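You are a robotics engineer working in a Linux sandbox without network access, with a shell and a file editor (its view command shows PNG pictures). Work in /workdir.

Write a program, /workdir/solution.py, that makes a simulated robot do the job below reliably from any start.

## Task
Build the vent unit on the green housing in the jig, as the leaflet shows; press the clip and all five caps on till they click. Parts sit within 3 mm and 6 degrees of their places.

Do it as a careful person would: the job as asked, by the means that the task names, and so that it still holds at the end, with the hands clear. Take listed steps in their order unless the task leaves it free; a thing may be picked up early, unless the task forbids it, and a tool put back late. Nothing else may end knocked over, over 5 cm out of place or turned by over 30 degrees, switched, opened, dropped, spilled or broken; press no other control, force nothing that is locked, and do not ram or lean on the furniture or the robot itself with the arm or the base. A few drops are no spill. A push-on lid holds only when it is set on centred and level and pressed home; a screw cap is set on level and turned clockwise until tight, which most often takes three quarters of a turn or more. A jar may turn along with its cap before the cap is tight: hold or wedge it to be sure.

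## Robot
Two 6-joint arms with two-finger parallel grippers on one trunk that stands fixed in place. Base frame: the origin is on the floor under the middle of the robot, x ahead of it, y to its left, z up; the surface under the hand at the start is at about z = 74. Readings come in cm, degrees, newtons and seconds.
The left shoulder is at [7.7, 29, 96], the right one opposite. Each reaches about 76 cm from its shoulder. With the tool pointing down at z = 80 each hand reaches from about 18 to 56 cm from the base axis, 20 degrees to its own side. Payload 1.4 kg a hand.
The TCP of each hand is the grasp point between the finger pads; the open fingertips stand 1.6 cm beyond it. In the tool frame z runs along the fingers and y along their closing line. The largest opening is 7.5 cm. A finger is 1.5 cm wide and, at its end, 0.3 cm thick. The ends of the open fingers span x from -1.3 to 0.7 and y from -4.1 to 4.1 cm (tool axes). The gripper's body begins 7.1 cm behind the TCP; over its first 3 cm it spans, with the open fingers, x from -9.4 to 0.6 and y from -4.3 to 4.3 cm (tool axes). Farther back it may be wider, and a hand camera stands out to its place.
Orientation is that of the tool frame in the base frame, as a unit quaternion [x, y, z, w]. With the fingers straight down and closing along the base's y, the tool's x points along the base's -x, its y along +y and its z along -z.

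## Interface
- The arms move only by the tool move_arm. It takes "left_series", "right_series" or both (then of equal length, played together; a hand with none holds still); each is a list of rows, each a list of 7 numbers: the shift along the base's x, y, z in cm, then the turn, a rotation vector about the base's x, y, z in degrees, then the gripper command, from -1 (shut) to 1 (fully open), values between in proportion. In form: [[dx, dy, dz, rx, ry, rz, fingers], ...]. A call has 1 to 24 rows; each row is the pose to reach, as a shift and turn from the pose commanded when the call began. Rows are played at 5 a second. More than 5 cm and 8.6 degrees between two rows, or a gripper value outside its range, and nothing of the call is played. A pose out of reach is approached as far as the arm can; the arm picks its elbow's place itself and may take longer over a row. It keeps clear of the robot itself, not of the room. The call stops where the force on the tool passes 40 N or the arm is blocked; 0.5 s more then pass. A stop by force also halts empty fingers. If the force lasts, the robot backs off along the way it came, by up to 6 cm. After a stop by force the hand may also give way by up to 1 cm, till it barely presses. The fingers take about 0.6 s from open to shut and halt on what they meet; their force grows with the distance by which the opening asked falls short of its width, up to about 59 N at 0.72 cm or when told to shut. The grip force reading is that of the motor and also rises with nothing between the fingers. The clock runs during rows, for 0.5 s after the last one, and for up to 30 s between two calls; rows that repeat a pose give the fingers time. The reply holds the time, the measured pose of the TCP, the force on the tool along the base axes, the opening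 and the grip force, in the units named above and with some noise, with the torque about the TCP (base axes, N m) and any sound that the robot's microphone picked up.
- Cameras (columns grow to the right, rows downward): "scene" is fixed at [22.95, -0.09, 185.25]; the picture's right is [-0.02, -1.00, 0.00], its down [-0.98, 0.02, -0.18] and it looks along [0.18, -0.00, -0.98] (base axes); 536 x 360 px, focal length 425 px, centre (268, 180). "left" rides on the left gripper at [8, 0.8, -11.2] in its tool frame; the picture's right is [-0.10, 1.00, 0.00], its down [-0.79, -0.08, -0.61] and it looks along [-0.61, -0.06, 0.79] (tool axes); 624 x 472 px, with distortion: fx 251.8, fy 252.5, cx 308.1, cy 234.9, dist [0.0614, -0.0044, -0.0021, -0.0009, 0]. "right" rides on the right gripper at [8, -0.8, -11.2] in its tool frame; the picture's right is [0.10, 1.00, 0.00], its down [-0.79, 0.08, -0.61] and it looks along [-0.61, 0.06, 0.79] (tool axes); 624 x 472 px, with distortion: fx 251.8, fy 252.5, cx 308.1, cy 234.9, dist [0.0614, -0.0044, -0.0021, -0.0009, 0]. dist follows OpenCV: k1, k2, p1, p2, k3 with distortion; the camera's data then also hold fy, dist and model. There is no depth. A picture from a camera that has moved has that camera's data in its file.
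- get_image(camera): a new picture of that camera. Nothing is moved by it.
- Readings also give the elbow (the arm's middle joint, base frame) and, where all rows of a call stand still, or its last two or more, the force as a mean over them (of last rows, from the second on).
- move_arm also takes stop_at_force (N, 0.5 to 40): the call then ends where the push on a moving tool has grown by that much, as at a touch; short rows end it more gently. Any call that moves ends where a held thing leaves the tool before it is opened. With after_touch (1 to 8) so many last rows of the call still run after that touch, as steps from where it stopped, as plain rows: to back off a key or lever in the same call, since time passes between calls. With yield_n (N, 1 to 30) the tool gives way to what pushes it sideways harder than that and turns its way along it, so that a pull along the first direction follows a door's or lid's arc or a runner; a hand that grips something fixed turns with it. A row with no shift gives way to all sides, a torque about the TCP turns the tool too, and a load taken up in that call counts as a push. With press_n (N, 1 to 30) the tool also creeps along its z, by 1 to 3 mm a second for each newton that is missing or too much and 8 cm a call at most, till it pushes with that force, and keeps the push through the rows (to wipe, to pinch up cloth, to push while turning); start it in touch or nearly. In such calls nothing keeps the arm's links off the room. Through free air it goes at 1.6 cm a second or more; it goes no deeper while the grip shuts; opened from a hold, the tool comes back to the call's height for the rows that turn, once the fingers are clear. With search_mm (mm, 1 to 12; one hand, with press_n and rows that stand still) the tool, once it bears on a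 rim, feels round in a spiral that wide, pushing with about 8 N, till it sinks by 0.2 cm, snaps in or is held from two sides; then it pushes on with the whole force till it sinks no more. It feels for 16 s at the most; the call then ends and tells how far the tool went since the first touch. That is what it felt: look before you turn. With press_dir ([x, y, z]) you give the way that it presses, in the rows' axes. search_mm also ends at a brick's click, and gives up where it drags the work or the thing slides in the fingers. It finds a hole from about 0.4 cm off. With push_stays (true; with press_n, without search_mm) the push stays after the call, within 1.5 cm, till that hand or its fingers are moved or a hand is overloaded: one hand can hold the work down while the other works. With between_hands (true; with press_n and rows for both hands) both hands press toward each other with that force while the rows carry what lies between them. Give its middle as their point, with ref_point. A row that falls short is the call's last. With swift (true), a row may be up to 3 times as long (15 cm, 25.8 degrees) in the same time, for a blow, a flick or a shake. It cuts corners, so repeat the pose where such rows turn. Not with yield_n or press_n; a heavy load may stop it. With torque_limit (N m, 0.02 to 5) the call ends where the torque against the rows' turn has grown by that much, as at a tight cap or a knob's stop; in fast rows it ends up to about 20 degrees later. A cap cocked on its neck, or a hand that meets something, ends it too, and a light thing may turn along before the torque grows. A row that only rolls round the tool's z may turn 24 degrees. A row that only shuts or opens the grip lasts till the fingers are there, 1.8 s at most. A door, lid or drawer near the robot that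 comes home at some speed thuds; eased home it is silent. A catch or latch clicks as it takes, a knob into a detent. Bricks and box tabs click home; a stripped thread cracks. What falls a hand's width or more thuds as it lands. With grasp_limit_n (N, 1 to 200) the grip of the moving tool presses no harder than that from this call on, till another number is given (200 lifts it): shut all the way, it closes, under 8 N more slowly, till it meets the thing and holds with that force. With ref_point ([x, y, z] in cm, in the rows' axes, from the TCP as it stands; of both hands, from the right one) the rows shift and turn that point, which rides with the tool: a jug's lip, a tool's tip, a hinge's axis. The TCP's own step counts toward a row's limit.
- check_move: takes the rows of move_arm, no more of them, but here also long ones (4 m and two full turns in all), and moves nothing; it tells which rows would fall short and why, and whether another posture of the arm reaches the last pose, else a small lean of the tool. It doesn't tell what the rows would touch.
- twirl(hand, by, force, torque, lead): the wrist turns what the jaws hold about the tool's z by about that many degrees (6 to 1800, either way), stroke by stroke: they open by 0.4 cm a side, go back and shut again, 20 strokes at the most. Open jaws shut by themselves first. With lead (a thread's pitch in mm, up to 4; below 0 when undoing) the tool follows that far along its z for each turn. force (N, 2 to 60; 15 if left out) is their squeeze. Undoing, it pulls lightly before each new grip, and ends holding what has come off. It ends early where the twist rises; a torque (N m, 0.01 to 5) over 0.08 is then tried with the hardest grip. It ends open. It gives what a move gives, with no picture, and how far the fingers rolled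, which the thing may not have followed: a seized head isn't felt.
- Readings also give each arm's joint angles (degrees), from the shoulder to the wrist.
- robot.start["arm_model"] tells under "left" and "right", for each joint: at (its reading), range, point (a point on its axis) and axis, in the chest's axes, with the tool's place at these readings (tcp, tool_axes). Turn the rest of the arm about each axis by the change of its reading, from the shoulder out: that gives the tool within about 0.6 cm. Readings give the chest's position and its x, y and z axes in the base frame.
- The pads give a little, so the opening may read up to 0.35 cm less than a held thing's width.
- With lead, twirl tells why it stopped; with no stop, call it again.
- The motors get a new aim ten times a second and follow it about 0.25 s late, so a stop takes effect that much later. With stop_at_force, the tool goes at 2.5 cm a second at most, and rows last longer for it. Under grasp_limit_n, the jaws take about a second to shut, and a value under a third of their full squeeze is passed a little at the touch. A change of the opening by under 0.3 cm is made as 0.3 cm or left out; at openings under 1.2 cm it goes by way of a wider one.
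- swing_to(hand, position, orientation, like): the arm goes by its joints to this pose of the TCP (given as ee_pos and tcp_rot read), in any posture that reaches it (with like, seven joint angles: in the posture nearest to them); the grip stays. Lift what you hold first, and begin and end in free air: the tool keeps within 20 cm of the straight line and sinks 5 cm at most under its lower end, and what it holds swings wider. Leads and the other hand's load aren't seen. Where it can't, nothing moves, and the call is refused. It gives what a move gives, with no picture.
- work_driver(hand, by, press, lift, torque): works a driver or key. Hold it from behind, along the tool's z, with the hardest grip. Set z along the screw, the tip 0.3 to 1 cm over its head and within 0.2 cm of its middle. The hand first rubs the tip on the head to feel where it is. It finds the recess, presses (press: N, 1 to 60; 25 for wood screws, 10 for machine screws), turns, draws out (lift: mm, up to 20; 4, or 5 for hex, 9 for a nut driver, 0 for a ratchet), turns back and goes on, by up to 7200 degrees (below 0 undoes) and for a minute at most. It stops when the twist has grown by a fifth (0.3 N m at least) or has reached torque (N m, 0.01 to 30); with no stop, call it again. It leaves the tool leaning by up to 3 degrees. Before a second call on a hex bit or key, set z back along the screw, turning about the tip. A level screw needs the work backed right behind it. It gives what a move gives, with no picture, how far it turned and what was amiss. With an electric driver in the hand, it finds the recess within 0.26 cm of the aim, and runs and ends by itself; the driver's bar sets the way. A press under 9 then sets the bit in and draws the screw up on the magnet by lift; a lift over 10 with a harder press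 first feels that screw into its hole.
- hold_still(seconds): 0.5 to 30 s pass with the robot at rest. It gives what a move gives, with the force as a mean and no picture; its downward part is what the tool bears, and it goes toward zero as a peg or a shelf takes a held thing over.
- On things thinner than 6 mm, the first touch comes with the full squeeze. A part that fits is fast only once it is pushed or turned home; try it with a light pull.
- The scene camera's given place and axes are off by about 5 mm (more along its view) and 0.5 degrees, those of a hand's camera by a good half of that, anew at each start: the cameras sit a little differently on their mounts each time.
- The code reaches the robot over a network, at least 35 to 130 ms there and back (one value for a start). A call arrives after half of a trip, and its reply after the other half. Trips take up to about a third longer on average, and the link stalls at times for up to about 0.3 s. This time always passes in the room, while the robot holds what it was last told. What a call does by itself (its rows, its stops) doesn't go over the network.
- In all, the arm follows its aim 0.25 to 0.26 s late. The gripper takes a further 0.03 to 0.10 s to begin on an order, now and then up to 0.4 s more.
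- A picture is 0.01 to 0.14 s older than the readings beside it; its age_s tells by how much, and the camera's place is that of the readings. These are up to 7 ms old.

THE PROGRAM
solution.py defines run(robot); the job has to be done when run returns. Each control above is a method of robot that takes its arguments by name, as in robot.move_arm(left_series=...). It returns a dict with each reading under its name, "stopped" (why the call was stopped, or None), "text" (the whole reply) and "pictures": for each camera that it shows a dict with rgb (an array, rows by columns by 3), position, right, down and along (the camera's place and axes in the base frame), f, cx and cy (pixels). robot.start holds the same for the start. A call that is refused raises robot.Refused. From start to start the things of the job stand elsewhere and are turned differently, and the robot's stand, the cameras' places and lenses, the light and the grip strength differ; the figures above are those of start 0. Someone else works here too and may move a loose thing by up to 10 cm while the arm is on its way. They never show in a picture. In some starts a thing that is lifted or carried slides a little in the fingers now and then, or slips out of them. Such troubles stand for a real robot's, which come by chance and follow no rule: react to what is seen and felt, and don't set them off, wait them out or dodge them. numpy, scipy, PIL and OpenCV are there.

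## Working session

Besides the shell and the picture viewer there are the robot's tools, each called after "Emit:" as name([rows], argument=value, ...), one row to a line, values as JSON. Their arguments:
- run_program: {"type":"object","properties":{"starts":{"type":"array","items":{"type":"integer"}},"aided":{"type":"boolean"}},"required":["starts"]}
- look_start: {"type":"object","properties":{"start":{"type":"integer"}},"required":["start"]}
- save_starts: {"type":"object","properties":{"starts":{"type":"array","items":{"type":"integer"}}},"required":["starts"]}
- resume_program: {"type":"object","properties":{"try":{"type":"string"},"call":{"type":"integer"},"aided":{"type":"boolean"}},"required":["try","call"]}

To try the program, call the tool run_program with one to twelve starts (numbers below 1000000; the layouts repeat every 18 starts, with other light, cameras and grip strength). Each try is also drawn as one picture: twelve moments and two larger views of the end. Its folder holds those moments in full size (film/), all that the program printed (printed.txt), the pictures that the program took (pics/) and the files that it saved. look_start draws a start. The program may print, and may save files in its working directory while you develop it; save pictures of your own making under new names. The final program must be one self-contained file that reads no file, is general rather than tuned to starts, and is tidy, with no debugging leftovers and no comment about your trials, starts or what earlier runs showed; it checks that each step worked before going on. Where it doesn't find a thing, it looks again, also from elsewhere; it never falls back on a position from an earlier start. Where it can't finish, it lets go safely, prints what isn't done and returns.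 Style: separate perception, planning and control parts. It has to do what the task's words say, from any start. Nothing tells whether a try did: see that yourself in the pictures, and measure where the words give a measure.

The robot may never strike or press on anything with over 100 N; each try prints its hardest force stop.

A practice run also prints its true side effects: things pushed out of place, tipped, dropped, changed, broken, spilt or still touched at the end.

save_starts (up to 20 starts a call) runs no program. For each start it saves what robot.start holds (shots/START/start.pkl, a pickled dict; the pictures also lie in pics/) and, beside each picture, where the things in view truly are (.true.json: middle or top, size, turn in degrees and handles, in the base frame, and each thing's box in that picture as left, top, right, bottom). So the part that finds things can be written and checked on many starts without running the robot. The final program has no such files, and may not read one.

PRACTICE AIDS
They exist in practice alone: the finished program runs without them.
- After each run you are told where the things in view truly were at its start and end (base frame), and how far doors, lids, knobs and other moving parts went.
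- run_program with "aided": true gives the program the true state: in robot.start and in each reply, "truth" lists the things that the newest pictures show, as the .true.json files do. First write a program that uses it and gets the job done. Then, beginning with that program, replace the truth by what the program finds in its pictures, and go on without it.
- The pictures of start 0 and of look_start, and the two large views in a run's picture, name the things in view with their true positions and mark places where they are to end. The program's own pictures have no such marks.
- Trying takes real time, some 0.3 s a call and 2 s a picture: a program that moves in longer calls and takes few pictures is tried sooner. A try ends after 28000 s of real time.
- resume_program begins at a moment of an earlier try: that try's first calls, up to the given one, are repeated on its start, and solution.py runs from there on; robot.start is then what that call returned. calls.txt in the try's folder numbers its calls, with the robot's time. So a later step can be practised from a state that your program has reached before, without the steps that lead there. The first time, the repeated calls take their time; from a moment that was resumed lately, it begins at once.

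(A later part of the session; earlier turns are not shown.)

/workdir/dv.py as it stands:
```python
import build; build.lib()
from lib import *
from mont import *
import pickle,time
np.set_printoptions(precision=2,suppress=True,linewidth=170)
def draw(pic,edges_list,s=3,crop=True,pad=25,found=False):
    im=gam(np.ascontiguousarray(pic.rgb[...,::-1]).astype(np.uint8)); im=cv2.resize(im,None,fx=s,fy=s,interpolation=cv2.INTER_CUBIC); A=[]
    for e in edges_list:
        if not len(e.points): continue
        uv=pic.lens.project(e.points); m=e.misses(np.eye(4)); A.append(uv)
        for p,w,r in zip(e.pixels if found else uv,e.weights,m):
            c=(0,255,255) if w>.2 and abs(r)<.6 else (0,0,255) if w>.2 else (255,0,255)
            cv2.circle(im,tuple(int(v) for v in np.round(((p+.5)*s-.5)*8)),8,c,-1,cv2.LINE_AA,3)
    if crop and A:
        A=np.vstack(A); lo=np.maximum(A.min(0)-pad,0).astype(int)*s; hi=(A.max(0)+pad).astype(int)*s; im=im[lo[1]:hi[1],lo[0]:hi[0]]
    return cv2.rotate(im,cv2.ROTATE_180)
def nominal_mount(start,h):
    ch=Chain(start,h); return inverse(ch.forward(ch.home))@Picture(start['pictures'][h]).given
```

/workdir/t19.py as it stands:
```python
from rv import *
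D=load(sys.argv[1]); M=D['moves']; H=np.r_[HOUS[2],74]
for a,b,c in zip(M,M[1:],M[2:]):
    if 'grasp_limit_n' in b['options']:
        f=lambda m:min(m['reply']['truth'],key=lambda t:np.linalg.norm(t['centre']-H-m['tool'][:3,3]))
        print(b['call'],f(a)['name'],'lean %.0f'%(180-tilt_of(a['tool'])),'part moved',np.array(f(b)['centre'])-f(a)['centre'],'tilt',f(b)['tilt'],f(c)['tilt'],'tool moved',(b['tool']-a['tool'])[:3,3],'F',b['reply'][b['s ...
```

```bash
cd /workdir && cat src/d_kinematics.py src/e_plan.py
```

```text
# ======================================================================================
# Planning: the arms' kinematics and their calibration
# ======================================================================================

TRUNK_CORNER = np.array([16.7, 49.0, 86.2])
HAND_CORNERS = np.vstack([block.corners for block in hand_shape(WIDEST).blocks + [CAMERA_BODY]])


class Chain:
    """An arm's joints as the robot describes them.  Works on rows of joint angles."""

    def __init__(self, start, side):
        model = start["arm_model"][side]
        ranges = np.array(model["range"], float)
        self.used = np.flatnonzero(ranges[:, 1] > ranges[:, 0])
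        self.limits, self.home = ranges[self.used].T, np.array(model["at"])[self.used]
        chest = pose(start["chest position"], np.array(start["chest axes"]).T)
        self.points = apply(chest, np.array(model["point"])[self.used])
        self.axes = unit(np.array(model["axis"])[self.used] @ chest[:3, :3].T)
        self.end = chest @ pose(model["tcp"], Rotation.from_matrix(np.array(model["tool_axes"]).T).as_matrix())
        self.cross = np.cross(np.eye(3), self.axes[:, None])
        upper, fore = np.diff(self.points[1:4], axis=0)
        self.straight = self.home[2] - np.degrees(np.arctan2(np.cross(upper, fore) @ self.axes[2], upper @ fore))

    def links(self, joints):
        """The tool's poses, and the points and axes of the joints."""
        angles = np.radians(np.reshape(joints, (-1, 6)) - self.home)[..., None, None]
        turns = np.eye(3) + np.sin(angles) * self.cross + (1 - np.cos(angles)) * (self.cross @ self.cross)
        steps = np.tile(np.eye(4), turns.shape[:2] + (1, 1))
        steps[..., :3, :3], steps[..., :3, 3] = turns, self.points - (turns @ self.points[..., None])[..., 0]
        for k in range(1, 6):
            steps[:, k] = steps[:, k - 1] @ steps[:, k]
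        points = (steps[..., :3, :3] @ self.points[..., None])[..., 0] + steps[..., :3, 3]
        return steps[:, 5] @ self.end, points, (steps[..., :3, :3] @ self.axes[..., None])[..., 0]

    def forward(self, joints):
        return self.links(joints)[0].reshape(np.shape(joints)[:-1] + (4, 4))

    def refine(self, joints, tool):
        """Coarse readings of the joints, made to agree with the reading of the tool's pose."""
        now, points, axes = (rows[0] for rows in self.links(joints))
        J = np.hstack([np.radians(np.cross(axes, now[:3, 3] - points)), axes])
        error = np.r_[(tool - now)[:3, 3], turn_of(tool @ inverse(now))]
        return joints + J @ np.linalg.solve(J.T @ J + np.diag([0.03] * 3 + [1.5] * 3), error)

    def solve(self, tools, seed=None, margin=0.0, offsets=0.0):
        """Joint angles that, with offsets added, come nearest to these poses, and by how far they miss them."""
        goals = np.reshape(tools, (-1, 4, 4))
        joints = np.tile(self.home if seed is None else seed, (len(goals), 1))
        if seed is None:
            wrist, aim = self.points[4] - self.points[0], apply(goals @ inverse(self.end), self.points[4]) - self.points[0]
            joints[:, 0] += self.axes[0, 2] * wrap(heading_of(aim) - heading_of(wrist))
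        low, high = self.limits + [[margin], [-margin]]
        low[2] = max(low[2], self.straight + 2 * margin)
        misses, busy = np.zeros(len(goals)), np.arange(len(goals))
        for _ in range(30):
            now, points, axes = self.links(joints[busy] + offsets)
            twist = Rotation.from_matrix(goals[busy, :3, :3] @ now[:, :3, :3].transpose(0, 2, 1)).as_rotvec()
            error = np.hstack([goals[busy, :3, 3] - now[:, :3, 3], 20 * twist])
            misses[busy] = np.linalg.norm(error, axis=1)
            J = np.concatenate([np.cross(axes, now[:, None, :3, 3] - points), 20 * axes], 2)
            damping = (0.01 + 0.3 * np.minimum(misses[busy], 10))[:, None, None] * np.eye(6)
            step = np.degrees(np.linalg.solve(J @ J.transpose(0, 2, 1) + damping, J @ error[..., None]))[..., 0]
            step *= 20 / np.maximum(np.abs(step).max(1, keepdims=True), 20)
            moved = np.clip(joints[busy] + step, low, high)
            going = np.abs(moved - joints[busy]).max(1) > 2e-3
            joints[busy], busy = moved, busy[going]
            if not len(busy):
                break
        return joints.reshape(np.shape(tools)[:-2] + (6,)), misses.reshape(np.shape(tools)[:-2])

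    def slack(self, joints):
        """About how many degrees these joint angles keep from their limits, a straight elbow and the trunk."""
        room = np.minimum(joints - self.limits[0], self.limits[1] - joints).min(-1)
        tools = self.forward(joints)[..., :3, :]
        gap = (np.abs(tools[..., :3] @ HAND_CORNERS.T + tools[..., 3:]) - TRUNK_CORNER[:, None]).max(-2).min(-1)
        return np.min([room, (joints[..., 2] - self.straight) / 2, 3 * gap], 0)


class Calibration:
    """Where a hand's camera truly is, in the jig's axes, at given joint readings; learnt from views of the jig."""

    # Spreads of the joints' offsets, of their sag, of the base's pose and of the camera's mount.
    SPREAD = np.r_[0.7, 1, 1, 3.5, 3, 3.5, 0.01, 0.7, 0.7, 0.7, 0.5, 0.2,
                   3, 3, 1, 0.2, 0.2, 2.5, 0.35, 0.35, 0.35, 0.35, 0.35, 0.35]
    SCATTER = np.square([0.06, 0.06, 0.06, 0.12, 0.12, 0.12])
    LEVERS = np.array([50, 50, 30, 15, 15, 5])

    def __init__(self, chain, base, mount):
        self.chain, self.base, self.mount = chain, base, mount
        self.errors = np.zeros(len(self.SPREAD))
        self.joints, self.cameras, self.weights = [], [], []

    def _bends(self, joints):
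        tools, points, axes = self.chain.links(joints)
        weight = apply(tools, [-3.5, 0, -11])[:, None]
        return (np.cross(weight - points, -UP) * axes).sum(-1) / self.LEVERS

    def _cameras(self, joints, bends, errors):
        tools = self.chain.forward(joints + errors[:6] + errors[6:12] * bends)
        return nudged(self.base, errors[12:18]) @ tools @ nudged(self.mount, errors[18:])

    def camera(self, joints):
        return self._cameras(joints, self._bends(joints)[0], self.errors)

    def solve(self, cameras, seed=None, margin=0.0):
        """The joint readings at which the camera has these poses, and by how far they miss them."""
        base, mount = nudged(self.base, self.errors[12:18]), nudged(self.mount, self.errors[18:])
        joints, misses = self.chain.solve(inverse(base) @ cameras @ inverse(mount), seed, margin, self.errors[:6])
        return joints - self.errors[6:12] * self._bends(joints).reshape(joints.shape), misses

    def learn(self, joints, camera, information):
        self.joints.append(joints)
        self.cameras.append(inverse(camera))
        covariance = np.linalg.inv(information) + np.diag(self.SCATTER)
        self.weights.append(np.linalg.cholesky(np.linalg.inv(covariance)).T)
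        joints, backs, weights = np.array(self.joints), np.array(self.cameras), np.array(self.weights)
        bends = self._bends(joints)

        def misses(x):
            D = backs @ self._cameras(joints, bends, x)
            steps = np.hstack([D[:, :3, 3], Rotation.from_matrix(D[:, :3, :3]).as_rotvec(degrees=True)])
            return (weights @ steps[..., None]).ravel()

        for scale in (30, 4) if len(joints) < 8 else (4,):
            self.errors = robust_fit(misses, scale ** 2, self.errors, information_of(*self.SPREAD), scale, 2)[0]


# ======================================================================================
# Planning: grasps, views and ways
# ======================================================================================

LEANS = (-14, 0, 7, 14, 21, 27, 32, 37, 42, 46, 50, 54)
TRAVEL = 8.0
MARGIN = 2.5

# The move of a part to a place; seat is None where that place is on the table.
Transfer = namedtuple("Transfer", "cost part arm grasp place seat")
cost_of = attrgetter("cost")


def hand_axes(yaw, lean):
    """The tool's axes when it points down, leant by so much toward a heading."""
    return turn([0, 0, yaw]) @ turn([0, -lean, 0]) @ np.diag([-1.0, 1.0, -1.0])


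def grasp_of(kind, yaw, lean, along=0.0):
    """The tool's pose in the axes of the part that it holds."""
    axes = hand_axes(0, lean)
    pad = axes @ [0.6 * np.sin(np.radians(lean)) - 0.05, 0, TIP]
    lowest = min(axes[2] @ [x, 0, TIP] for x in FINGER_SECTIONS[0][1:3])
    return flat_pose([0, 0, 0], yaw) @ pose([along - pad[0], 0, kind.tips - lowest], axes)


@lru_cache(maxsize=None)
def grasps_of(kind):
    """A row of grasps, all round the part, for each way of holding it; and what speaks against each row."""
    yaws, alongs = ((0, 180), (0, -1.5, -3)) if kind is FILTER else (range(0, 360, 10), (0,))
    ways = list(itertools.product(LEANS, alongs))
    grasps = np.array([[grasp_of(kind, yaw, lean, along) for yaw in yaws] for lean, along in ways])
    return grasps, np.array([(lean / 18) ** 2 + (along / 3) ** 2 for lean, along in ways])


@lru_cache(maxsize=None)
def hand_bounds(opening):
    """The planes that bound each piece of a hand, with room round its body and its camera, and all its corners."""
    blocks = hand_shape(opening).blocks + [CAMERA_BODY]
    planes = np.array([np.resize(b.planes, (8, 4)) - [0, 0, 0, 0.5 * (b.stuff == ANY)] for b in blocks], np.float32)
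    return planes, np.vstack([b.corners for b in blocks])


class Obstacles:
    """Points on the things that a hand must not meet."""

    def __init__(self, bench, without=None):
        points = np.vstack([apply(T, shape.rows[:, :3]) for shape, T in bench.things(without)])
        points = points[np.unique((points / 0.35).round(), axis=0, return_index=True)[1]]
        points = points[points[:, 2] > 0.1]
        self.points = np.vstack([points, bench.walls]).astype(np.float32)
        self.room = np.r_[np.zeros(len(points)), np.full(len(bench.walls), 2.0)]

    def clearance(self, tool, opening):
        """How far a hand stays from all things, and its camera from the table."""
        planes, _ = hand_bounds(opening)
        points = apply(inverse(tool), self.points).astype(np.float32)
        near = np.all((points > [-14, -11, -24]) & (points < [14, 11, 5]), axis=1)
        gaps = (planes[..., :3] @ points[near].T + planes[..., 3:]).max(1) - self.room[near]
        return min(gaps.min(initial=3.0), apply(tool, CAMERA_BODY.corners)[:, 2].min() - 0.2)


def effort(arm, tools, obstacles, opening):
    """How awkward each of these poses is for an arm; infinite where it can't have them."""
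    flat = tools.reshape(-1, 4, 4)
    costs = np.full(len(flat), np.inf)
    outward = heading_of(flat[:, :3, 3] - arm.foot())
    twist = wrap(heading_of(-flat[:, :3, 0]) - outward)
    tried = np.flatnonzero(np.abs(twist) < 112)
    joints, misses = arm.solve(np.array([flat[tried], flat[tried] + pose(3 * UP) - np.eye(4)]), margin=MARGIN)
    slack = arm.chain.slack(joints).min(0)
    for k, miss, room in zip(tried, misses.max(0), slack):
        gap = obstacles.clearance(flat[k], opening) if miss < 0.05 and room > 1.5 else 0
        if gap > 0.1:
            costs[k] = 6 / room + 0.5 / min(gap, 1.5) + (twist[k] / 70) ** 2
    return costs.reshape(tools.shape[:-2])


def open_for(kind):
    """How wide the fingers are when they come to a part, and when they leave it."""
    return kind.width + 2.0, kind.width + 0.9


def pick_efforts(arm, kind, place, obstacles):
    return effort(arm, place @ grasps_of(kind)[0], obstacles, open_for(kind)[0])


def put_efforts(arm, kind, place, obstacles):
    return effort(arm, place @ grasps_of(kind)[0], obstacles, open_for(kind)[1])


def best_transfer(part, arm, picks, puts, target, seat=None):
    """The best grasp for taking a part and setting it on a target, turned in any way that looks the same."""
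    grasps, drawbacks = grasps_of(part.kind)
    count = grasps.shape[1]
    steps = range(0, count, max(count * part.kind.period // 360, 1))
    costs = np.array([picks + np.roll(puts, -step, 1) for step in steps]) + drawbacks[:, None]
    step, way, yaw = np.unravel_index(costs.argmin(), costs.shape)
    place = target @ flat_pose([0, 0, 0], steps[step] * 360 / count)
    return Transfer(costs.min(), part, arm, grasps[way, yaw], place, seat)


def approaches_to(seat):
    """Poses at which a part can be let go for a seat, and what speaks against each.

    A damper slides the last bit down its pin.  A filter may go in tilted, and then drops into its slot.
    """
    if seat.kind is DAMPER:
        return [(seat.pose, 0.0), (shifted(seat.pose, 0.5 * UP), 1.0), (shifted(seat.pose, UP), 1.5)]
    if seat.kind is not FILTER:
        return [(seat.pose, 0.0)]
    options = [(seat.pose, 0.0)]
    for tilt in (-5, 5, -10, 10, -14, 14, -18, 18):
        depth = min(0.17 / np.tan(np.radians(abs(tilt))), 1.6)
        mouth = seat.pose @ pose((seat.entry - FLOOR - depth / 2) * UP, turn([tilt, 0, 0]))
        options.append((mouth @ pose(-depth / 2 * UP), 1 + (tilt / 7) ** 2))
    return options


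def free_spots(bench, part):
    """Places on the table, near the jig, where a part can be set down to be taken anew."""
    obstacles = Obstacles(bench, part).points
    spots = np.array([(x, y, 0) for x in range(-18, 7, 3) for y in range(-24, 25, 3)], float)
    room = np.linalg.norm(spots[:, None, :2] - obstacles[:, :2], axis=2).min(1) - part.kind.radius
    return [pose(spot) for spot in spots[room > 2.8] if bench.is_table(spot, part.kind.radius + 1.5)]


def plan_transfer(arms, bench, seat):
    """The next move for a seat: a part goes to it, or else to a spot from where that is easier; None if none can."""
    kind, parts = seat.kind, bench.loose_of(seat.kind)
    around = {part: Obstacles(bench, part) for part in parts}
    picks = {part: {arm: pick_efforts(arm, kind, part.pose, around[part]) for arm in arms} for part in parts}
    puts = [(arm, put_efforts(arm, kind, target, around[parts[0]]) + drawback, target)
            for arm in arms for target, drawback in approaches_to(seat)]

    def to_seat(part, picks):
        return min((best_transfer(part, arm, picks[arm], *put, seat) for arm, *put in puts), key=cost_of)

    best = min((to_seat(part, picks[part]) for part in parts), key=cost_of)
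    limit = best.cost - 1.5
    if best.cost > 7 and kind is not FILTER:
        part = min(parts, key=lambda part: min(costs.min() for costs in picks[part].values()))
        spots = sorted(free_spots(bench, part), key=lambda spot: sum(gap_between(spot, pose(a.foot())) ** 2 for a in arms))
        for spot in spots[:18:3]:
            there = {arm: pick_efforts(arm, kind, spot, around[part]) for arm in arms}
            first = min((best_transfer(part, arm, picks[part][arm], there[arm], spot) for arm in arms), key=cost_of)
            cost = 0.3 * first.cost + to_seat(part, there).cost
            if cost < limit:
                best, limit = first, cost
    return best if np.isfinite(best.cost) else None


def plan_view(arm, obstacles, point, distance, lean, twist=0.0):
    """Joint angles at which a hand's camera has a point in plain view under its fingers; None if there are none."""
    outward = heading_of(point - arm.foot())
    sight = unit([-0.3, 0, 1])
    options = itertools.product((0, 8, -8, 16, -16, 24, 32), (0, 4, 8), (twist, twist / 2, 0))
    for more_lean, farther, yaw in sorted(options, key=lambda o: abs(o[0]) + o[1] + abs(o[2] - twist)):
        axes = hand_axes(outward + yaw, lean + more_lean)
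        tool = pose(point - axes @ ((distance + farther) * sight + arm.mount[:3, 3]), axes)
        joints, miss = arm.solve(tool, margin=2 * MARGIN)
        reached = miss < 0.05 and arm.chain.slack(joints) > MARGIN
        if reached and lowest_point(tool, arm.opening) > TRAVEL and obstacles.clearance(tool, WIDEST) > 1.5:
            return joints
    return None


def lowest_point(tool, opening, load=None):
    """The height of the lowest point of a hand and of the part that it holds, whose pose is in the tool's axes."""
    points = hand_bounds(round(opening, 1))[1]
    if load is not None:
        points = np.vstack([points, apply(load.pose, load.kind.shape.rows[::3, :3])])
    return apply(tool, points)[:, 2].min()


def straight_way(arm, start, tool):
    """Joint angles along a straight line from where these joint angles hold the tool to another pose."""
    begin = arm.tool_at(start)
    step = step_between(begin, tool)
    count = int(np.linalg.norm(step[:3]) + np.linalg.norm(step[3:]) / 3) + 1
    return arm.solve(np.array([nudged(begin, step * k / count) for k in range(1, count + 1)]), start, 0.6)[0]


def plan_way(arm, obstacles, goal, load=None):
    """Joint angles that lead up, across over everything, and down to the goal's joint angles."""
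    ways = []
    for higher, back in ((0, 0), (2, 0), (2, 6), (6, 12), (12, 12)):
        ends = []
        for joints in (arm.joints, goal):
            tool = arm.tool_at(joints)
            rise = max(TRAVEL + higher - lowest_point(tool, arm.opening, load), 0)
            ends.append(np.vstack([joints, straight_way(arm, joints, shifted(tool, rise * UP))]))
        across = np.linspace(ends[0][-1], ends[1][-1], 13)[1:-1]
        tools = np.array([arm.tool_at(joints) for joints in across])
        for tool, share in zip(tools, np.sin(np.linspace(0, np.pi, 13)[1:-1])):
            tool[:3, 3] += back * share * unit((arm.foot() - tool[:3, 3]) * [1, 1, 0])
            tool[2, 3] += max(TRAVEL + higher - lowest_point(tool, arm.opening, load), 0)
        across = np.array([arm.solve(tool, seed, MARGIN)[0] for tool, seed in zip(tools, across)])
        gap = min(obstacles.clearance(arm.tool_at(joints), round(arm.opening, 1)) for joints in across)
        ways.append((gap, np.vstack([ends[0], across, ends[1][::-1]])))
        if gap > 0.5:
            break
    return max(ways, key=lambda way: way[0])[1]


def timed(chain, way, pace):
    """Rows of joint angles along a way, evenly spaced, that set off and arrive gently."""
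    tools = chain.forward(way)
    turns = Rotation.from_matrix(tools[1:, :3, :3] @ tools[:-1, :3, :3].transpose(0, 2, 1)).magnitude()
    lengths = np.max([np.abs(np.diff(way, axis=0)[:, :3]).max(1) / 4.5, np.abs(np.diff(way, axis=0)).max(1) / 7,
                      np.linalg.norm(np.diff(tools[:, :3, 3], axis=0), axis=1) / 3.8, np.degrees(turns) / 7], 0)
    marks = np.r_[0, np.cumsum(lengths + 1e-6)] / pace
    for count in itertools.count(1):
        speeds = np.minimum(1, np.minimum(np.arange(count) + 1, count - np.arange(count)) / 3)
        if speeds.sum() >= marks[-1]:
            break
    at = np.cumsum(speeds) / speeds.sum() * marks[-1]
    return np.stack([np.interp(at, marks, angles) for angles in way.T], 1)
```

```bash
cd /workdir && cat mk.py build.py devlog.py x_job.py rv.py t18.py t15.py; cat runs/*015*/notes.txt | grep -v "stops so far" | cut -c1-220; ls runs
```

```text
"""mk.py [RUN SEAT [LAST]] : dev build, optionally resuming"""
import sys,build,pickle,glob,base64,zlib
build.lib(); state='';last=99
if len(sys.argv)>2:
    run=sorted(glob.glob(f'/workdir/runs/{sys.argv[1]}*'))[0]; S=pickle.load(open(run+'/log.pkl','rb'))['states'][int(sys.argv[2])]
    state=base64.b64encode(zlib.compress(pickle.dumps(S))).decode(); print('resume',run.split('/')[-1],'call',S['call'])
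    if len(sys.argv)>3: last=int(sys.argv[3])
elif len(sys.argv)==2: last=int(sys.argv[1])
open('solution.py','w').write(build.text()+'\n\n'+open('devlog.py').read()+f'\nSTATE={state!r}\nLAST={last}\n'+open('x_job.py').read())
import glob,sys
def text(): return ''.join(open(f).read() for f in sorted(glob.glob('/workdir/src/*.py')))
def lib(): open('/workdir/lib.py','w').write(text())
if __name__=='__main__':
    lib()
    if len(sys.argv)>1:
        t=text().rstrip()+'\n'
        for f in sys.argv[1:]:
            if f!='final': t+='\n\n'+open(f).read()
        open('/workdir/solution.py','w').write(t)
import pickle, time, base64, zlib, traceback, os
np.set_printoptions(precision=2, suppress=True, linewidth=170)
DEV = dict(views=[], moves=[], fits=[], notes=[], states={}, n=0, calls=0, t=0)
def note(*a):
    t=' '.join(('%.2f'%x if isinstance(x,float) else str(x)) for x in a); DEV['notes'].append('[c%d p%d t%.0f] '%(DEV['calls'],DEV['n'],DEV['t'])+t)
class Proxy:
    def __init__(s, robot): s._r = robot; s.start = robot.start; s.Refused = robot.Refused
    def __getattr__(s, name):
        f = getattr(s._r, name)
        def call(**k):
            DEV['calls'] += 1
            try: r = f(**k)
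            except s.Refused as e: note('REFUSED', name, e); raise
            DEV['t'] = r.get('t', DEV['t'])
            if 'truth' in r and r['truth']: DEV['truth'] = r['truth']
            if name != 'get_image':
                extra = [l for l in r['text'].split('\n') if not l.startswith(('t:','left_','right_','chest','left joints','right joints'))]
                if extra: note('    reply', name, ' | '.join(extra)[:330])
            return r
        return call
_look = Arm.look
def look(self):
    v = _look(self); DEV['n'] += 1; v.picture.n = DEV['n']
    DEV['views'].append(dict(n=DEV['n'], side=self.side, png=cv2.imencode('.png', v.picture.rgb.astype(np.uint8))[1], lens=v.picture.lens.__dict__, given=v.picture.given,
        camera=v.camera, anchored=v.camera, joints=self.joints, opening=self.opening, mount=self.mount, load=self.load and (self.load.kind.name, self.load.pose), taken=self.load and self.load.taken, call=DEV['calls'], bench=bench_state(), truth=DEV.get('truth')))
    return v
Arm.look = look
_learn = Arm.learn
def learn(self, camera, information):
    _learn(self, camera, information); DEV['views'][-1]['anchored'] = camera
Arm.learn = learn
def bench_state():
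    b = DEV['job'].bench
    return dict(loose=[(p.kind.name,p.pose) for p in b.loose], fitted=[(p.kind.name,p.pose) for p in b.fitted], rack=b.rack)
_play = Arm.play
def play(self, rows, **o):
    before = self.joints, self.aim; r = _play(self, rows, **o)
    DEV['moves'].append(dict(call=DEV['calls'], side=self.side, rows=np.array(rows), before=before, joints=self.joints, options=o, grip=self.grip, tool=self.tool(), reply={k:v for k,v in r.items() if k!='pictures'}))
    return r
Arm.play = play
_fit = fit_edges
def fit_edges(picture, pivot, things, others, prior, reach, start=np.zeros(6)):
    f = _fit(picture, pivot, things, others, prior, reach, start); e = f.edges
    if hasattr(picture,'n'):
        name = 'jig' if things[0][0] is JIG else ([k.name for k in KINDS if k.shape is things[0][0]]+['other'])[0]
        DEV['fits'].append(dict(n=picture.n, name=name, support=f.support, step=step_between(pivot,f.pose), uv=picture.lens.project(e.points).astype(np.float32), w=e.weights.astype(np.float32), miss=e.misses(np.eye(4)).astype(np.float32) if len(e.points) else [], pose=f.pose))
    return f
_init = Job.__init__
def init(self, robot):
    DEV['job'] = self; _init(self, robot)
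Job.__init__ = init
_fill = Job.fill
def fill(self, seat):
    k = [s is seat for s in SEATS].index(True); plain = lambda o, *no: {a: (list(b) if isinstance(b, list) else b) for a, b in o.__dict__.items() if a not in no}
    DEV['states'][k] = dict(call=DEV['calls'], seat=k, bench=bench_state(), rest=plain(self.bench, 'loose', 'fitted'), active=self.active.side,
        arms=[(plain(a, 'robot', 'chain', 'calibration', 'first_picture'), plain(a.chain), plain(a.calibration, 'chain')) for a in self.arms])
    note('=== seat', k); return _fill(self, seat)
Job.fill = fill
def restored(robot, S):
    def make(cls, d): o = cls.__new__(cls); o.__dict__.update(d); return o
    KN = {k.name: k for k in KINDS}; job = make(Job, dict(robot=robot, bench=Bench(), arms=[])); job.bench.__dict__.update(S['rest']); DEV['job'] = job
    job.bench.loose, job.bench.fitted = ([Part(KN[n], T) for n, T in S['bench'][w]] for w in ('loose', 'fitted'))
    for a, c, k in S['arms']:
        arm = make(Arm, a); arm.robot = robot; arm.chain = make(Chain, c); arm.calibration = make(Calibration, k); arm.calibration.chain = arm.chain; job.arms.append(arm)
    job.active = [a for a in job.arms if a.side == S['active']][0]; DEV['calls'] = S['call']
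    return job
def dump(robot):
    job = DEV['job']
    DEV['start'] = {k:v for k,v in robot.start.items() if k!='pictures'}
    DEV['cal'] = {a.side:(a.calibration.base,a.calibration.errors,a.mount) for a in job.arms}
    DEV['walls'] = job.bench.walls; DEV['off'] = job.bench.off_table; DEV['bench']=bench_state(); DEV.pop('job')
    pickle.dump(DEV, open('log.pkl','wb')); open('notes.txt','w').write('\n'.join(DEV['notes'])+'\n')
def run(robot):
    robot=Proxy(robot)
    try:
        if STATE:
            S=pickle.loads(zlib.decompress(base64.b64decode(STATE))); job=restored(robot,S); first=S['seat']
        else:
            job=Job(robot); job.survey(); first=0
            note('missing',[k.name for k in job.bench.missing()])
        for seat in SEATS[first:LAST+1]: job.fill(seat)
        job.park(job.active)
    except Exception:
        traceback.print_exc(); note(traceback.format_exc())
    note('cpu %.0f'%time.process_time())
    dump(robot)
"""review helpers: python3 rv.py RUN first last [crop]"""
from dv import *
import json,sys,glob
HOUS={**{s:(51.8,5.3) for s in(0,3,5,11,16)},**{s:(41.8,15.3) for s in(1,2,6,9,14)},4:(56.8,.3),**{s:(51.8,10.3) for s in(7,8,10)},12:(51.8,.3),13:(51.8,.3),15:(46.8,15.3),17:(51.8,15.3)}
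KN={k.name:k for k in KINDS}
def load(run):
    run=sorted(glob.glob(f'/workdir/runs/{run}*'))[0]; return pickle.load(open(run+'/log.pkl','rb'))
def pic_of(v):
    rgb=cv2.imdecode(v['png'],1); l=v['lens']; G=v['given']
    return Picture(dict(rgb=rgb,f=l['focal'][0],fy=l['focal'][1],cx=l['centre'][0]+.5,cy=l['centre'][1]+.5,dist=[l[k] for k in('k1','k2','p1','p2','k3')],position=G[:3,3],right=G[:3,0],down=G[:3,1],along=G[:3,2]))
def view_of(v,anchored=True):
    op=v['opening']
    th=[(hand_shape(op),np.eye(4))]+([(KN[v['load'][0]].shape,v['load'][1])] if v['load'] else [])
    return View(pic_of(v),v['anchored'] if anchored else v['camera'],seen_from(v['mount'],th))
def bench_of(b,D=None):
    B=Bench(); B.loose=[Part(KN[n],T) for n,T in b['loose']]; B.fitted=[Part(KN[n],T) for n,T in b['fitted']]; B.rack=b['rack']
    if D: B.walls=D['walls']; B.off_table=D['off']
    return B
def overlay(D,n,box=None,s=1,dots=True):
    v=D['views'][n-1]; im=gam(cv2.imdecode(v['png'],1)[...,::-1].copy()); im=cv2.resize(im,None,fx=s,fy=s,interpolation=cv2.INTER_CUBIC)
    for f in D['fits'] if dots else []:
        if f['n']==n and (f['support']>.3 or f['name']=='jig'):
            for p,w,r in zip(f['uv'],f['w'],f['miss']):
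                c=(0,255,255) if w>.2 and abs(r)<.7 else (0,0,255) if w>.2 else (255,0,255)
                cv2.circle(im,tuple(int(x) for x in np.round(((p+.5)*s-.5)*8)),6 if s<2 else 8,c,-1,cv2.LINE_AA,3)
    im=cv2.rotate(im,cv2.ROTATE_180)
    return im if box is None else im[box[1]*s:box[3]*s,box[0]*s:box[2]*s]
def sheet(D,ns,box=None,s=1,cols=4,scale=1,dots=True):
    mont([overlay(D,n,box,s,dots) for n in ns],cols,'/workdir/v/m.png',scale,['p%d c%d %s'%(n,D['views'][n-1]['call'],D['views'][n-1]['side'][0]) for n in ns])
def truth(s):
    T=json.load(open(f'/workdir/shots/{s%18}/pics/000_scene.true.json'))['things']
    for h in('left','right'):
        for t in json.load(open(f'/workdir/shots/{s%18}/pics/000_{h}.true.json'))['things']:
            if not any(t['centre']==u['centre'] for u in T): T.append(t)
    return [(t['name'],np.array(t['centre'][:2])-HOUS[s%18]) for t in T]
if __name__=='__main__':
    D=load(sys.argv[1]); ns=[int(x) for x in sys.argv[2].split(',')] if ',' in sys.argv[2] else list(range(int(sys.argv[2]),min(int(sys.argv[3]),len(D['views']))+1))
    m=sys.argv[-1]
    if m=='c': sheet(D,ns,(190,170,430,370),2,3 if len(ns)<=9 else 4,1 if len(ns)<=9 else .8)
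    elif m=='p': sheet(D,ns,(190,170,430,370),2,3 if len(ns)<=9 else 4,1 if len(ns)<=9 else .8,False)
    else: sheet(D,ns,None,1,4 if len(ns)>6 else 3 if len(ns)>4 else 2,.62 if len(ns)>6 else .8 if len(ns)>4 else 1)
from rv import *
D=load('012'); ims=[]
for n in(23,24):
    v=D['views'][n-1]; V=view_of(v); B=bench_of(v['bench']); fan=B.loose_of(FAN)[0]; tool=v['camera']@inverse(v['mount'])
    for dz in(-.5,0,.5,1):
        P=fan.pose.copy(); ray=P[:3,3]-V.camera[:3,3]; P[:3,3]+=ray*(dz-P[2,3])/ray[2]
        f=V.fit(FAN.shape,P,information_of(.8,.8,1,.5,.5,1),B.things(fan),11)
        print(n,dz,'%.2f'%f.support,len(f.edges.points),f.pose[:3,3],turn_of(f.pose),'sd',np.sqrt(np.diag(np.linalg.inv(f.information))),'in tool',(inverse(tool)@f.pose)[:3,3])
    ims.append(draw(V.picture,[f.edges],3))
for n in(25,26):
    v=D['views'][n-1]; V=view_of(v); B=bench_of(v['bench']); seen=inverse(v['mount'])@v['load'][1]
    others=V.hand[:1]+View(V.picture,V.camera,[]).around(B.things())
    f=fit_edges(V.picture,seen,[(FAN.shape,seen)],others,information_of(.4,.4,.4,10,10,1),16)
    print(n,'%.2f'%f.support,'believed',v['load'][1][:3,3],'fit',(v['mount']@f.pose)[:3,3],step_between(seen,f.pose))
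    ims.append(draw(V.picture,[f.edges],3))
mont(ims,2,'v/m.png')
for m in D['moves']:
    if 58<m['call']<66: print(m['call'],m['tool'][:3,3],[t['centre'] for t in m['reply']['truth'] if 'fan' in t['name']],[t['tilt'] for t in m['reply']['truth'] if 'fan' in t['name']])
from rv import *
D=load(sys.argv[1]); a,b=int(sys.argv[2]),int(sys.argv[3])
for m in D['moves']:
    if a<=m['call']<=b:
        r=m['rows']
        print(m['call'],m['side'][0],len(r),'want-before',r[-1]-m['before'][0],'err',m['joints']-r[-1],'F',m['reply'][m['side']+'_contact_force'],m['options'] or '')
[c36 p16 t64] missing []
[c36 p16 t64] === seat 0
[c36 p16 t64] brass bush cost 1.5 [ -6.33 -12.81] -> [0.   0.   1.18]
[c38 p17 t90]   measure 0.91 [-0.09 -0.4   0.09]
[c43 p17 t96]   table True 0.21
[c44 p18 t96]   measure 0.99 [ 0.02  0.16 -0.  ]
[c46 p18 t100]   take left lean 0 err [ 0.01 -0.06 -0.13] open 1.10
[c48 p19 t103]   load 0.86 59 [ 0.04  0.    0.11 -0.16 -2.34 -0.01] moved [ 0.09 -0.03  0.11] anchor True [0.09 0.04 0.  ]
[c55 p20 t109]   load 0.80 60 [ 0.04  0.01  0.12 -0.1  -2.65 -0.01] moved [0.01 0.   0.  ] anchor True [-0.02 -0.04  0.01]
[c63 p20 t116]   gate True [-0.03  0.02  4.25  0.02 -0.25  0.  ]
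[c67 p20 t119]   entry True [-0.03 -0.01  3.73  0.07 -0.03 -0.01]
[c75 p20 t127]   down False [ 0.03 -0.03  1.16 -0.02 -0.35 -0.02]
[c79 p21 t132]   fitted 0.91 [ 0.01  0.    0.04  0.05  0.75 -0.  ]
[c79 p21 t132] === seat 1
[c79 p21 t132] fan wheel cost 2.2 [  6.48 -19.75] -> [0.   0.   1.43]
[c81 p22 t137]   measure 0.96 [ 0.04 -0.56  0.1 ]
[c83 p23 t139]   measure 0.95 [-0.01 -0.12  0.1 ]
[c89 p23 t148]   take left lean 14 err [ 0.37 -0.08  0.45] open 2.28
[c92 p24 t155]   load 0.18 171 [0. 0. 0. 0. 0. 0.] moved [0. 0. 0.] anchor True [-0.03  0.03  0.01]
[c99 p25 t160]   load 0.15 171 [0. 0. 0. 0. 0. 0.] moved [0. 0. 0.] anchor True [-0.01 -0.01 -0.02]
[c109 p25 t169]   gate True [ 0.06  0.    3.87 -0.12 -0.03  0.1 ]
[c118 p25 t176]   entry False [ 0.08 -0.07  3.3  -0.16 -0.17 -0.01]
[c118 p25 t176]   down False [ 0.08 -0.07  3.3  -0.16 -0.17 -0.01]
[c119 p25 t193]     reply move_arm the left tool went since the first touch: [0.06, 0.03, 0.01]
[c120 p25 t194]   search [ 0.28 -0.11  3.37 -1.74 -2.7  -0.41]
[c128 p25 t203]   down [ 0.32 -0.13  3.27 -1.61 -2.81 -0.7 ]
[c136 p27 t209]   load 0.18 173 [0. 0. 0. 0. 0. 0.] moved [0. 0. 0.] anchor True [0.05 0.11 0.01]
[c147 p27 t218]   gate True [ 0.11  0.    3.82 -0.38 -0.11 -0.01]
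[c152 p27 t222]   entry True [ 0.05  0.05  3.22 -0.42 -0.27  0.01]
[c154 p27 t224]   down False [-0.21  0.04  2.53 -0.26  0.09 -0.02]
[c156 p27 t242]   search [-0.19  0.12  2.66  0.11  0.73 -0.06]
[c159 p27 t245]   down [-0.2   0.1   2.48  0.11  0.69 -0.08]
[c167 p29 t251]   load 0.16 171 [0. 0. 0. 0. 0. 0.] moved [0. 0. 0.] anchor True [0.02 0.03 0.  ]
[c171 p29 t255]   gate True [-0.06 -0.01  3.73 -0.16 -0.12 -0.  ]
[c175 p29 t258]   entry True [-0.09 -0.06  3.16 -0.15 -0.05 -0.05]
[c177 p29 t260]   down False [-0.18  0.07  2.53  0.04  0.21  0.02]
[c179 p29 t278]   search [-0.2   0.09  2.68  0.51  0.74 -0.26]
[c182 p29 t281]   down [-0.21  0.01  2.47  0.48  0.7  -0.33]
[c190 p31 t288]   load 0.17 170 [0. 0. 0. 0. 0. 0.] moved [0. 0. 0.] anchor True [-0.07 -0.14 -0.  ]
[c196 p31 t293]   gate True [-0.    0.07  3.78  0.   -0.26  0.08]
[c199 p31 t295]   entry True [-0.11  0.1   3.25  0.05 -0.08  0.08]
[c201 p31 t297]   down False [-0.18  0.11  2.56  0.07  0.01  0.08]
[c203 p31 t315]   search [-0.22  0.07  2.67  0.16  0.64 -0.4 ]
[c206 p31 t318]   down [-0.19  0.12  2.49  0.13  0.63 -0.29]
[c214 p33 t324]   load 0.17 171 [0. 0. 0. 0. 0. 0.] moved [0. 0. 0.] anchor True [ 0.07  0.11 -0.01]
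[c224 p33 t333]   gate True [-0.01 -0.06  3.69 -0.1  -0.13 -0.1 ]
[c229 p33 t337]   entry True [ 0.07 -0.16  3.28 -0.21 -0.33 -0.09]
[c233 p33 t341]   down False [ 0.18 -0.08  2.89 -0.21 -0.43 -0.05]
[c235 p33 t359]   search [ 0.46 -0.2   3.34 -1.91 -4.48  0.88]
[c239 p33 t364]   down [ 0.51 -0.29  2.92 -2.   -4.75  0.88]
[c240 p34 t364] Traceback (most recent call last):
  File "solution.py", line 1759, in run
    for seat in SEATS[first:LAST+1]: job.fill(seat)
                                     ~~~~~~~~^^^^^^
  File "solution.py", line 1732, in fill
    note('=== seat', k); return _fill(self, seat)
                                ~~~~~^^^^^^^^^^^^
  File "solution.py", line 1671, in fill
    return self.put(transfer.arm, seat, transfer.place)
           ~~~~~~~~^^^^^^^^^^^^^^^^^^^^^^^^^^^^^^^^^^^^
  File "solution.py", line 1648, in put
    raise Trouble("the %s won't go on" % seat.kind.name)
<run_path>.Trouble: the fan wheel won't go on

[c240 p34 t364] cpu 35
002_start1
003_start0
004_start0
004_start1
005_start1
006_start0
007_start0
008_start0
009_start0
009_start6
010_start0
011_start0
012_start2
013_start0
014_start0
015_start2
```

```bash
cd /workdir && python3 rv.py 015 22,23,24,25,26,28 p && python3 t15.py 015 80 92 && python3 t19.py 015
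```

```text
80 l 19 want-before [ 17.64  27.19 -54.48  10.83  -0.1   -2.4 ] err [-0.02  0.2   0.15  0.02 -0.13  0.1 ] F [3.8, -3.4, -1.2] 
82 l 8 want-before [  0.45   1.6    7.91 -10.17   0.24   0.34] err [-0.16 -0.33  0.05  0.04 -0.16 -0.11] F [-5.6, 3.8, 0.7] 
84 l 4 want-before [ 0.28  1.01 -0.05 -0.73  0.19  0.22] err [-0.13 -0.68  0.48 -0.05  0.12 -0.12] F [-2.5, 1.2, 0.8] 
85 l 3 want-before [ 0.13  0.68 -0.48  0.05 -0.12  0.12] err [-0.09 -0.83  0.67 -0.04  0.15 -0.11] F [-2.2, 1.5, 1.0] 
86 l 3 want-before [ 0.09  0.83 -0.67  0.04 -0.15  0.11] err [-0.09 -0.69  0.17  0.22  0.13 -0.11] F [-2.4, 2.2, 0.4] 
87 l 3 want-before [ 0.09  0.69 -0.17 -0.22 -0.13  0.11] err [-0.11 -0.67  0.35 -0.33  0.13 -0.03] F [2.1, -2.3, 2.5] 
88 l 3 want-before [ 0.11  0.67 -0.35  0.33 -0.13  0.03] err [-0.16  0.39 -1.76  0.82  0.1  -0.02] F [-3.2, 3.3, 0.4] 
89 l 3 want-before [ 0.16 -0.39  1.76 -0.82 -0.1   0.02] err [-0.08  0.36 -0.24  0.26  0.11 -0.1 ] F [-0.8, 0.8, 0.3] {'grasp_limit_n': 30}
90 l 15 want-before [ -7.63 -18.7   15.6    4.41   0.24   0.99] err [ 0.12  0.53 -0.89  0.56 -0.04 -0.33] F [4.5, -2.1, 0.0] 
91 l 15 want-before [-10.24 -27.31  53.73 -28.79   0.37   1.67] err [ 0.15 -0.09  0.26 -0.29  0.03  0.09] F [-0.4, 0.1, -1.2] 
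46 brass bush lean 0 part moved [ 0.  -0.1  0.1] tilt 0 1 tool moved [ 0.02 -0.04  0.03] F [1.0, -0.2, 0.5] w 1.1 26.6 in tool [0.06 0.18 1.52]
89 fan wheel lean 15 part moved [0.1 0.  0.2] tilt 0 4 tool moved [-0.39  0.24 -0.66] F [-0.8, 0.8, 0.3] w 2.28 27.4 in tool [0.18 0.21 1.26]
```

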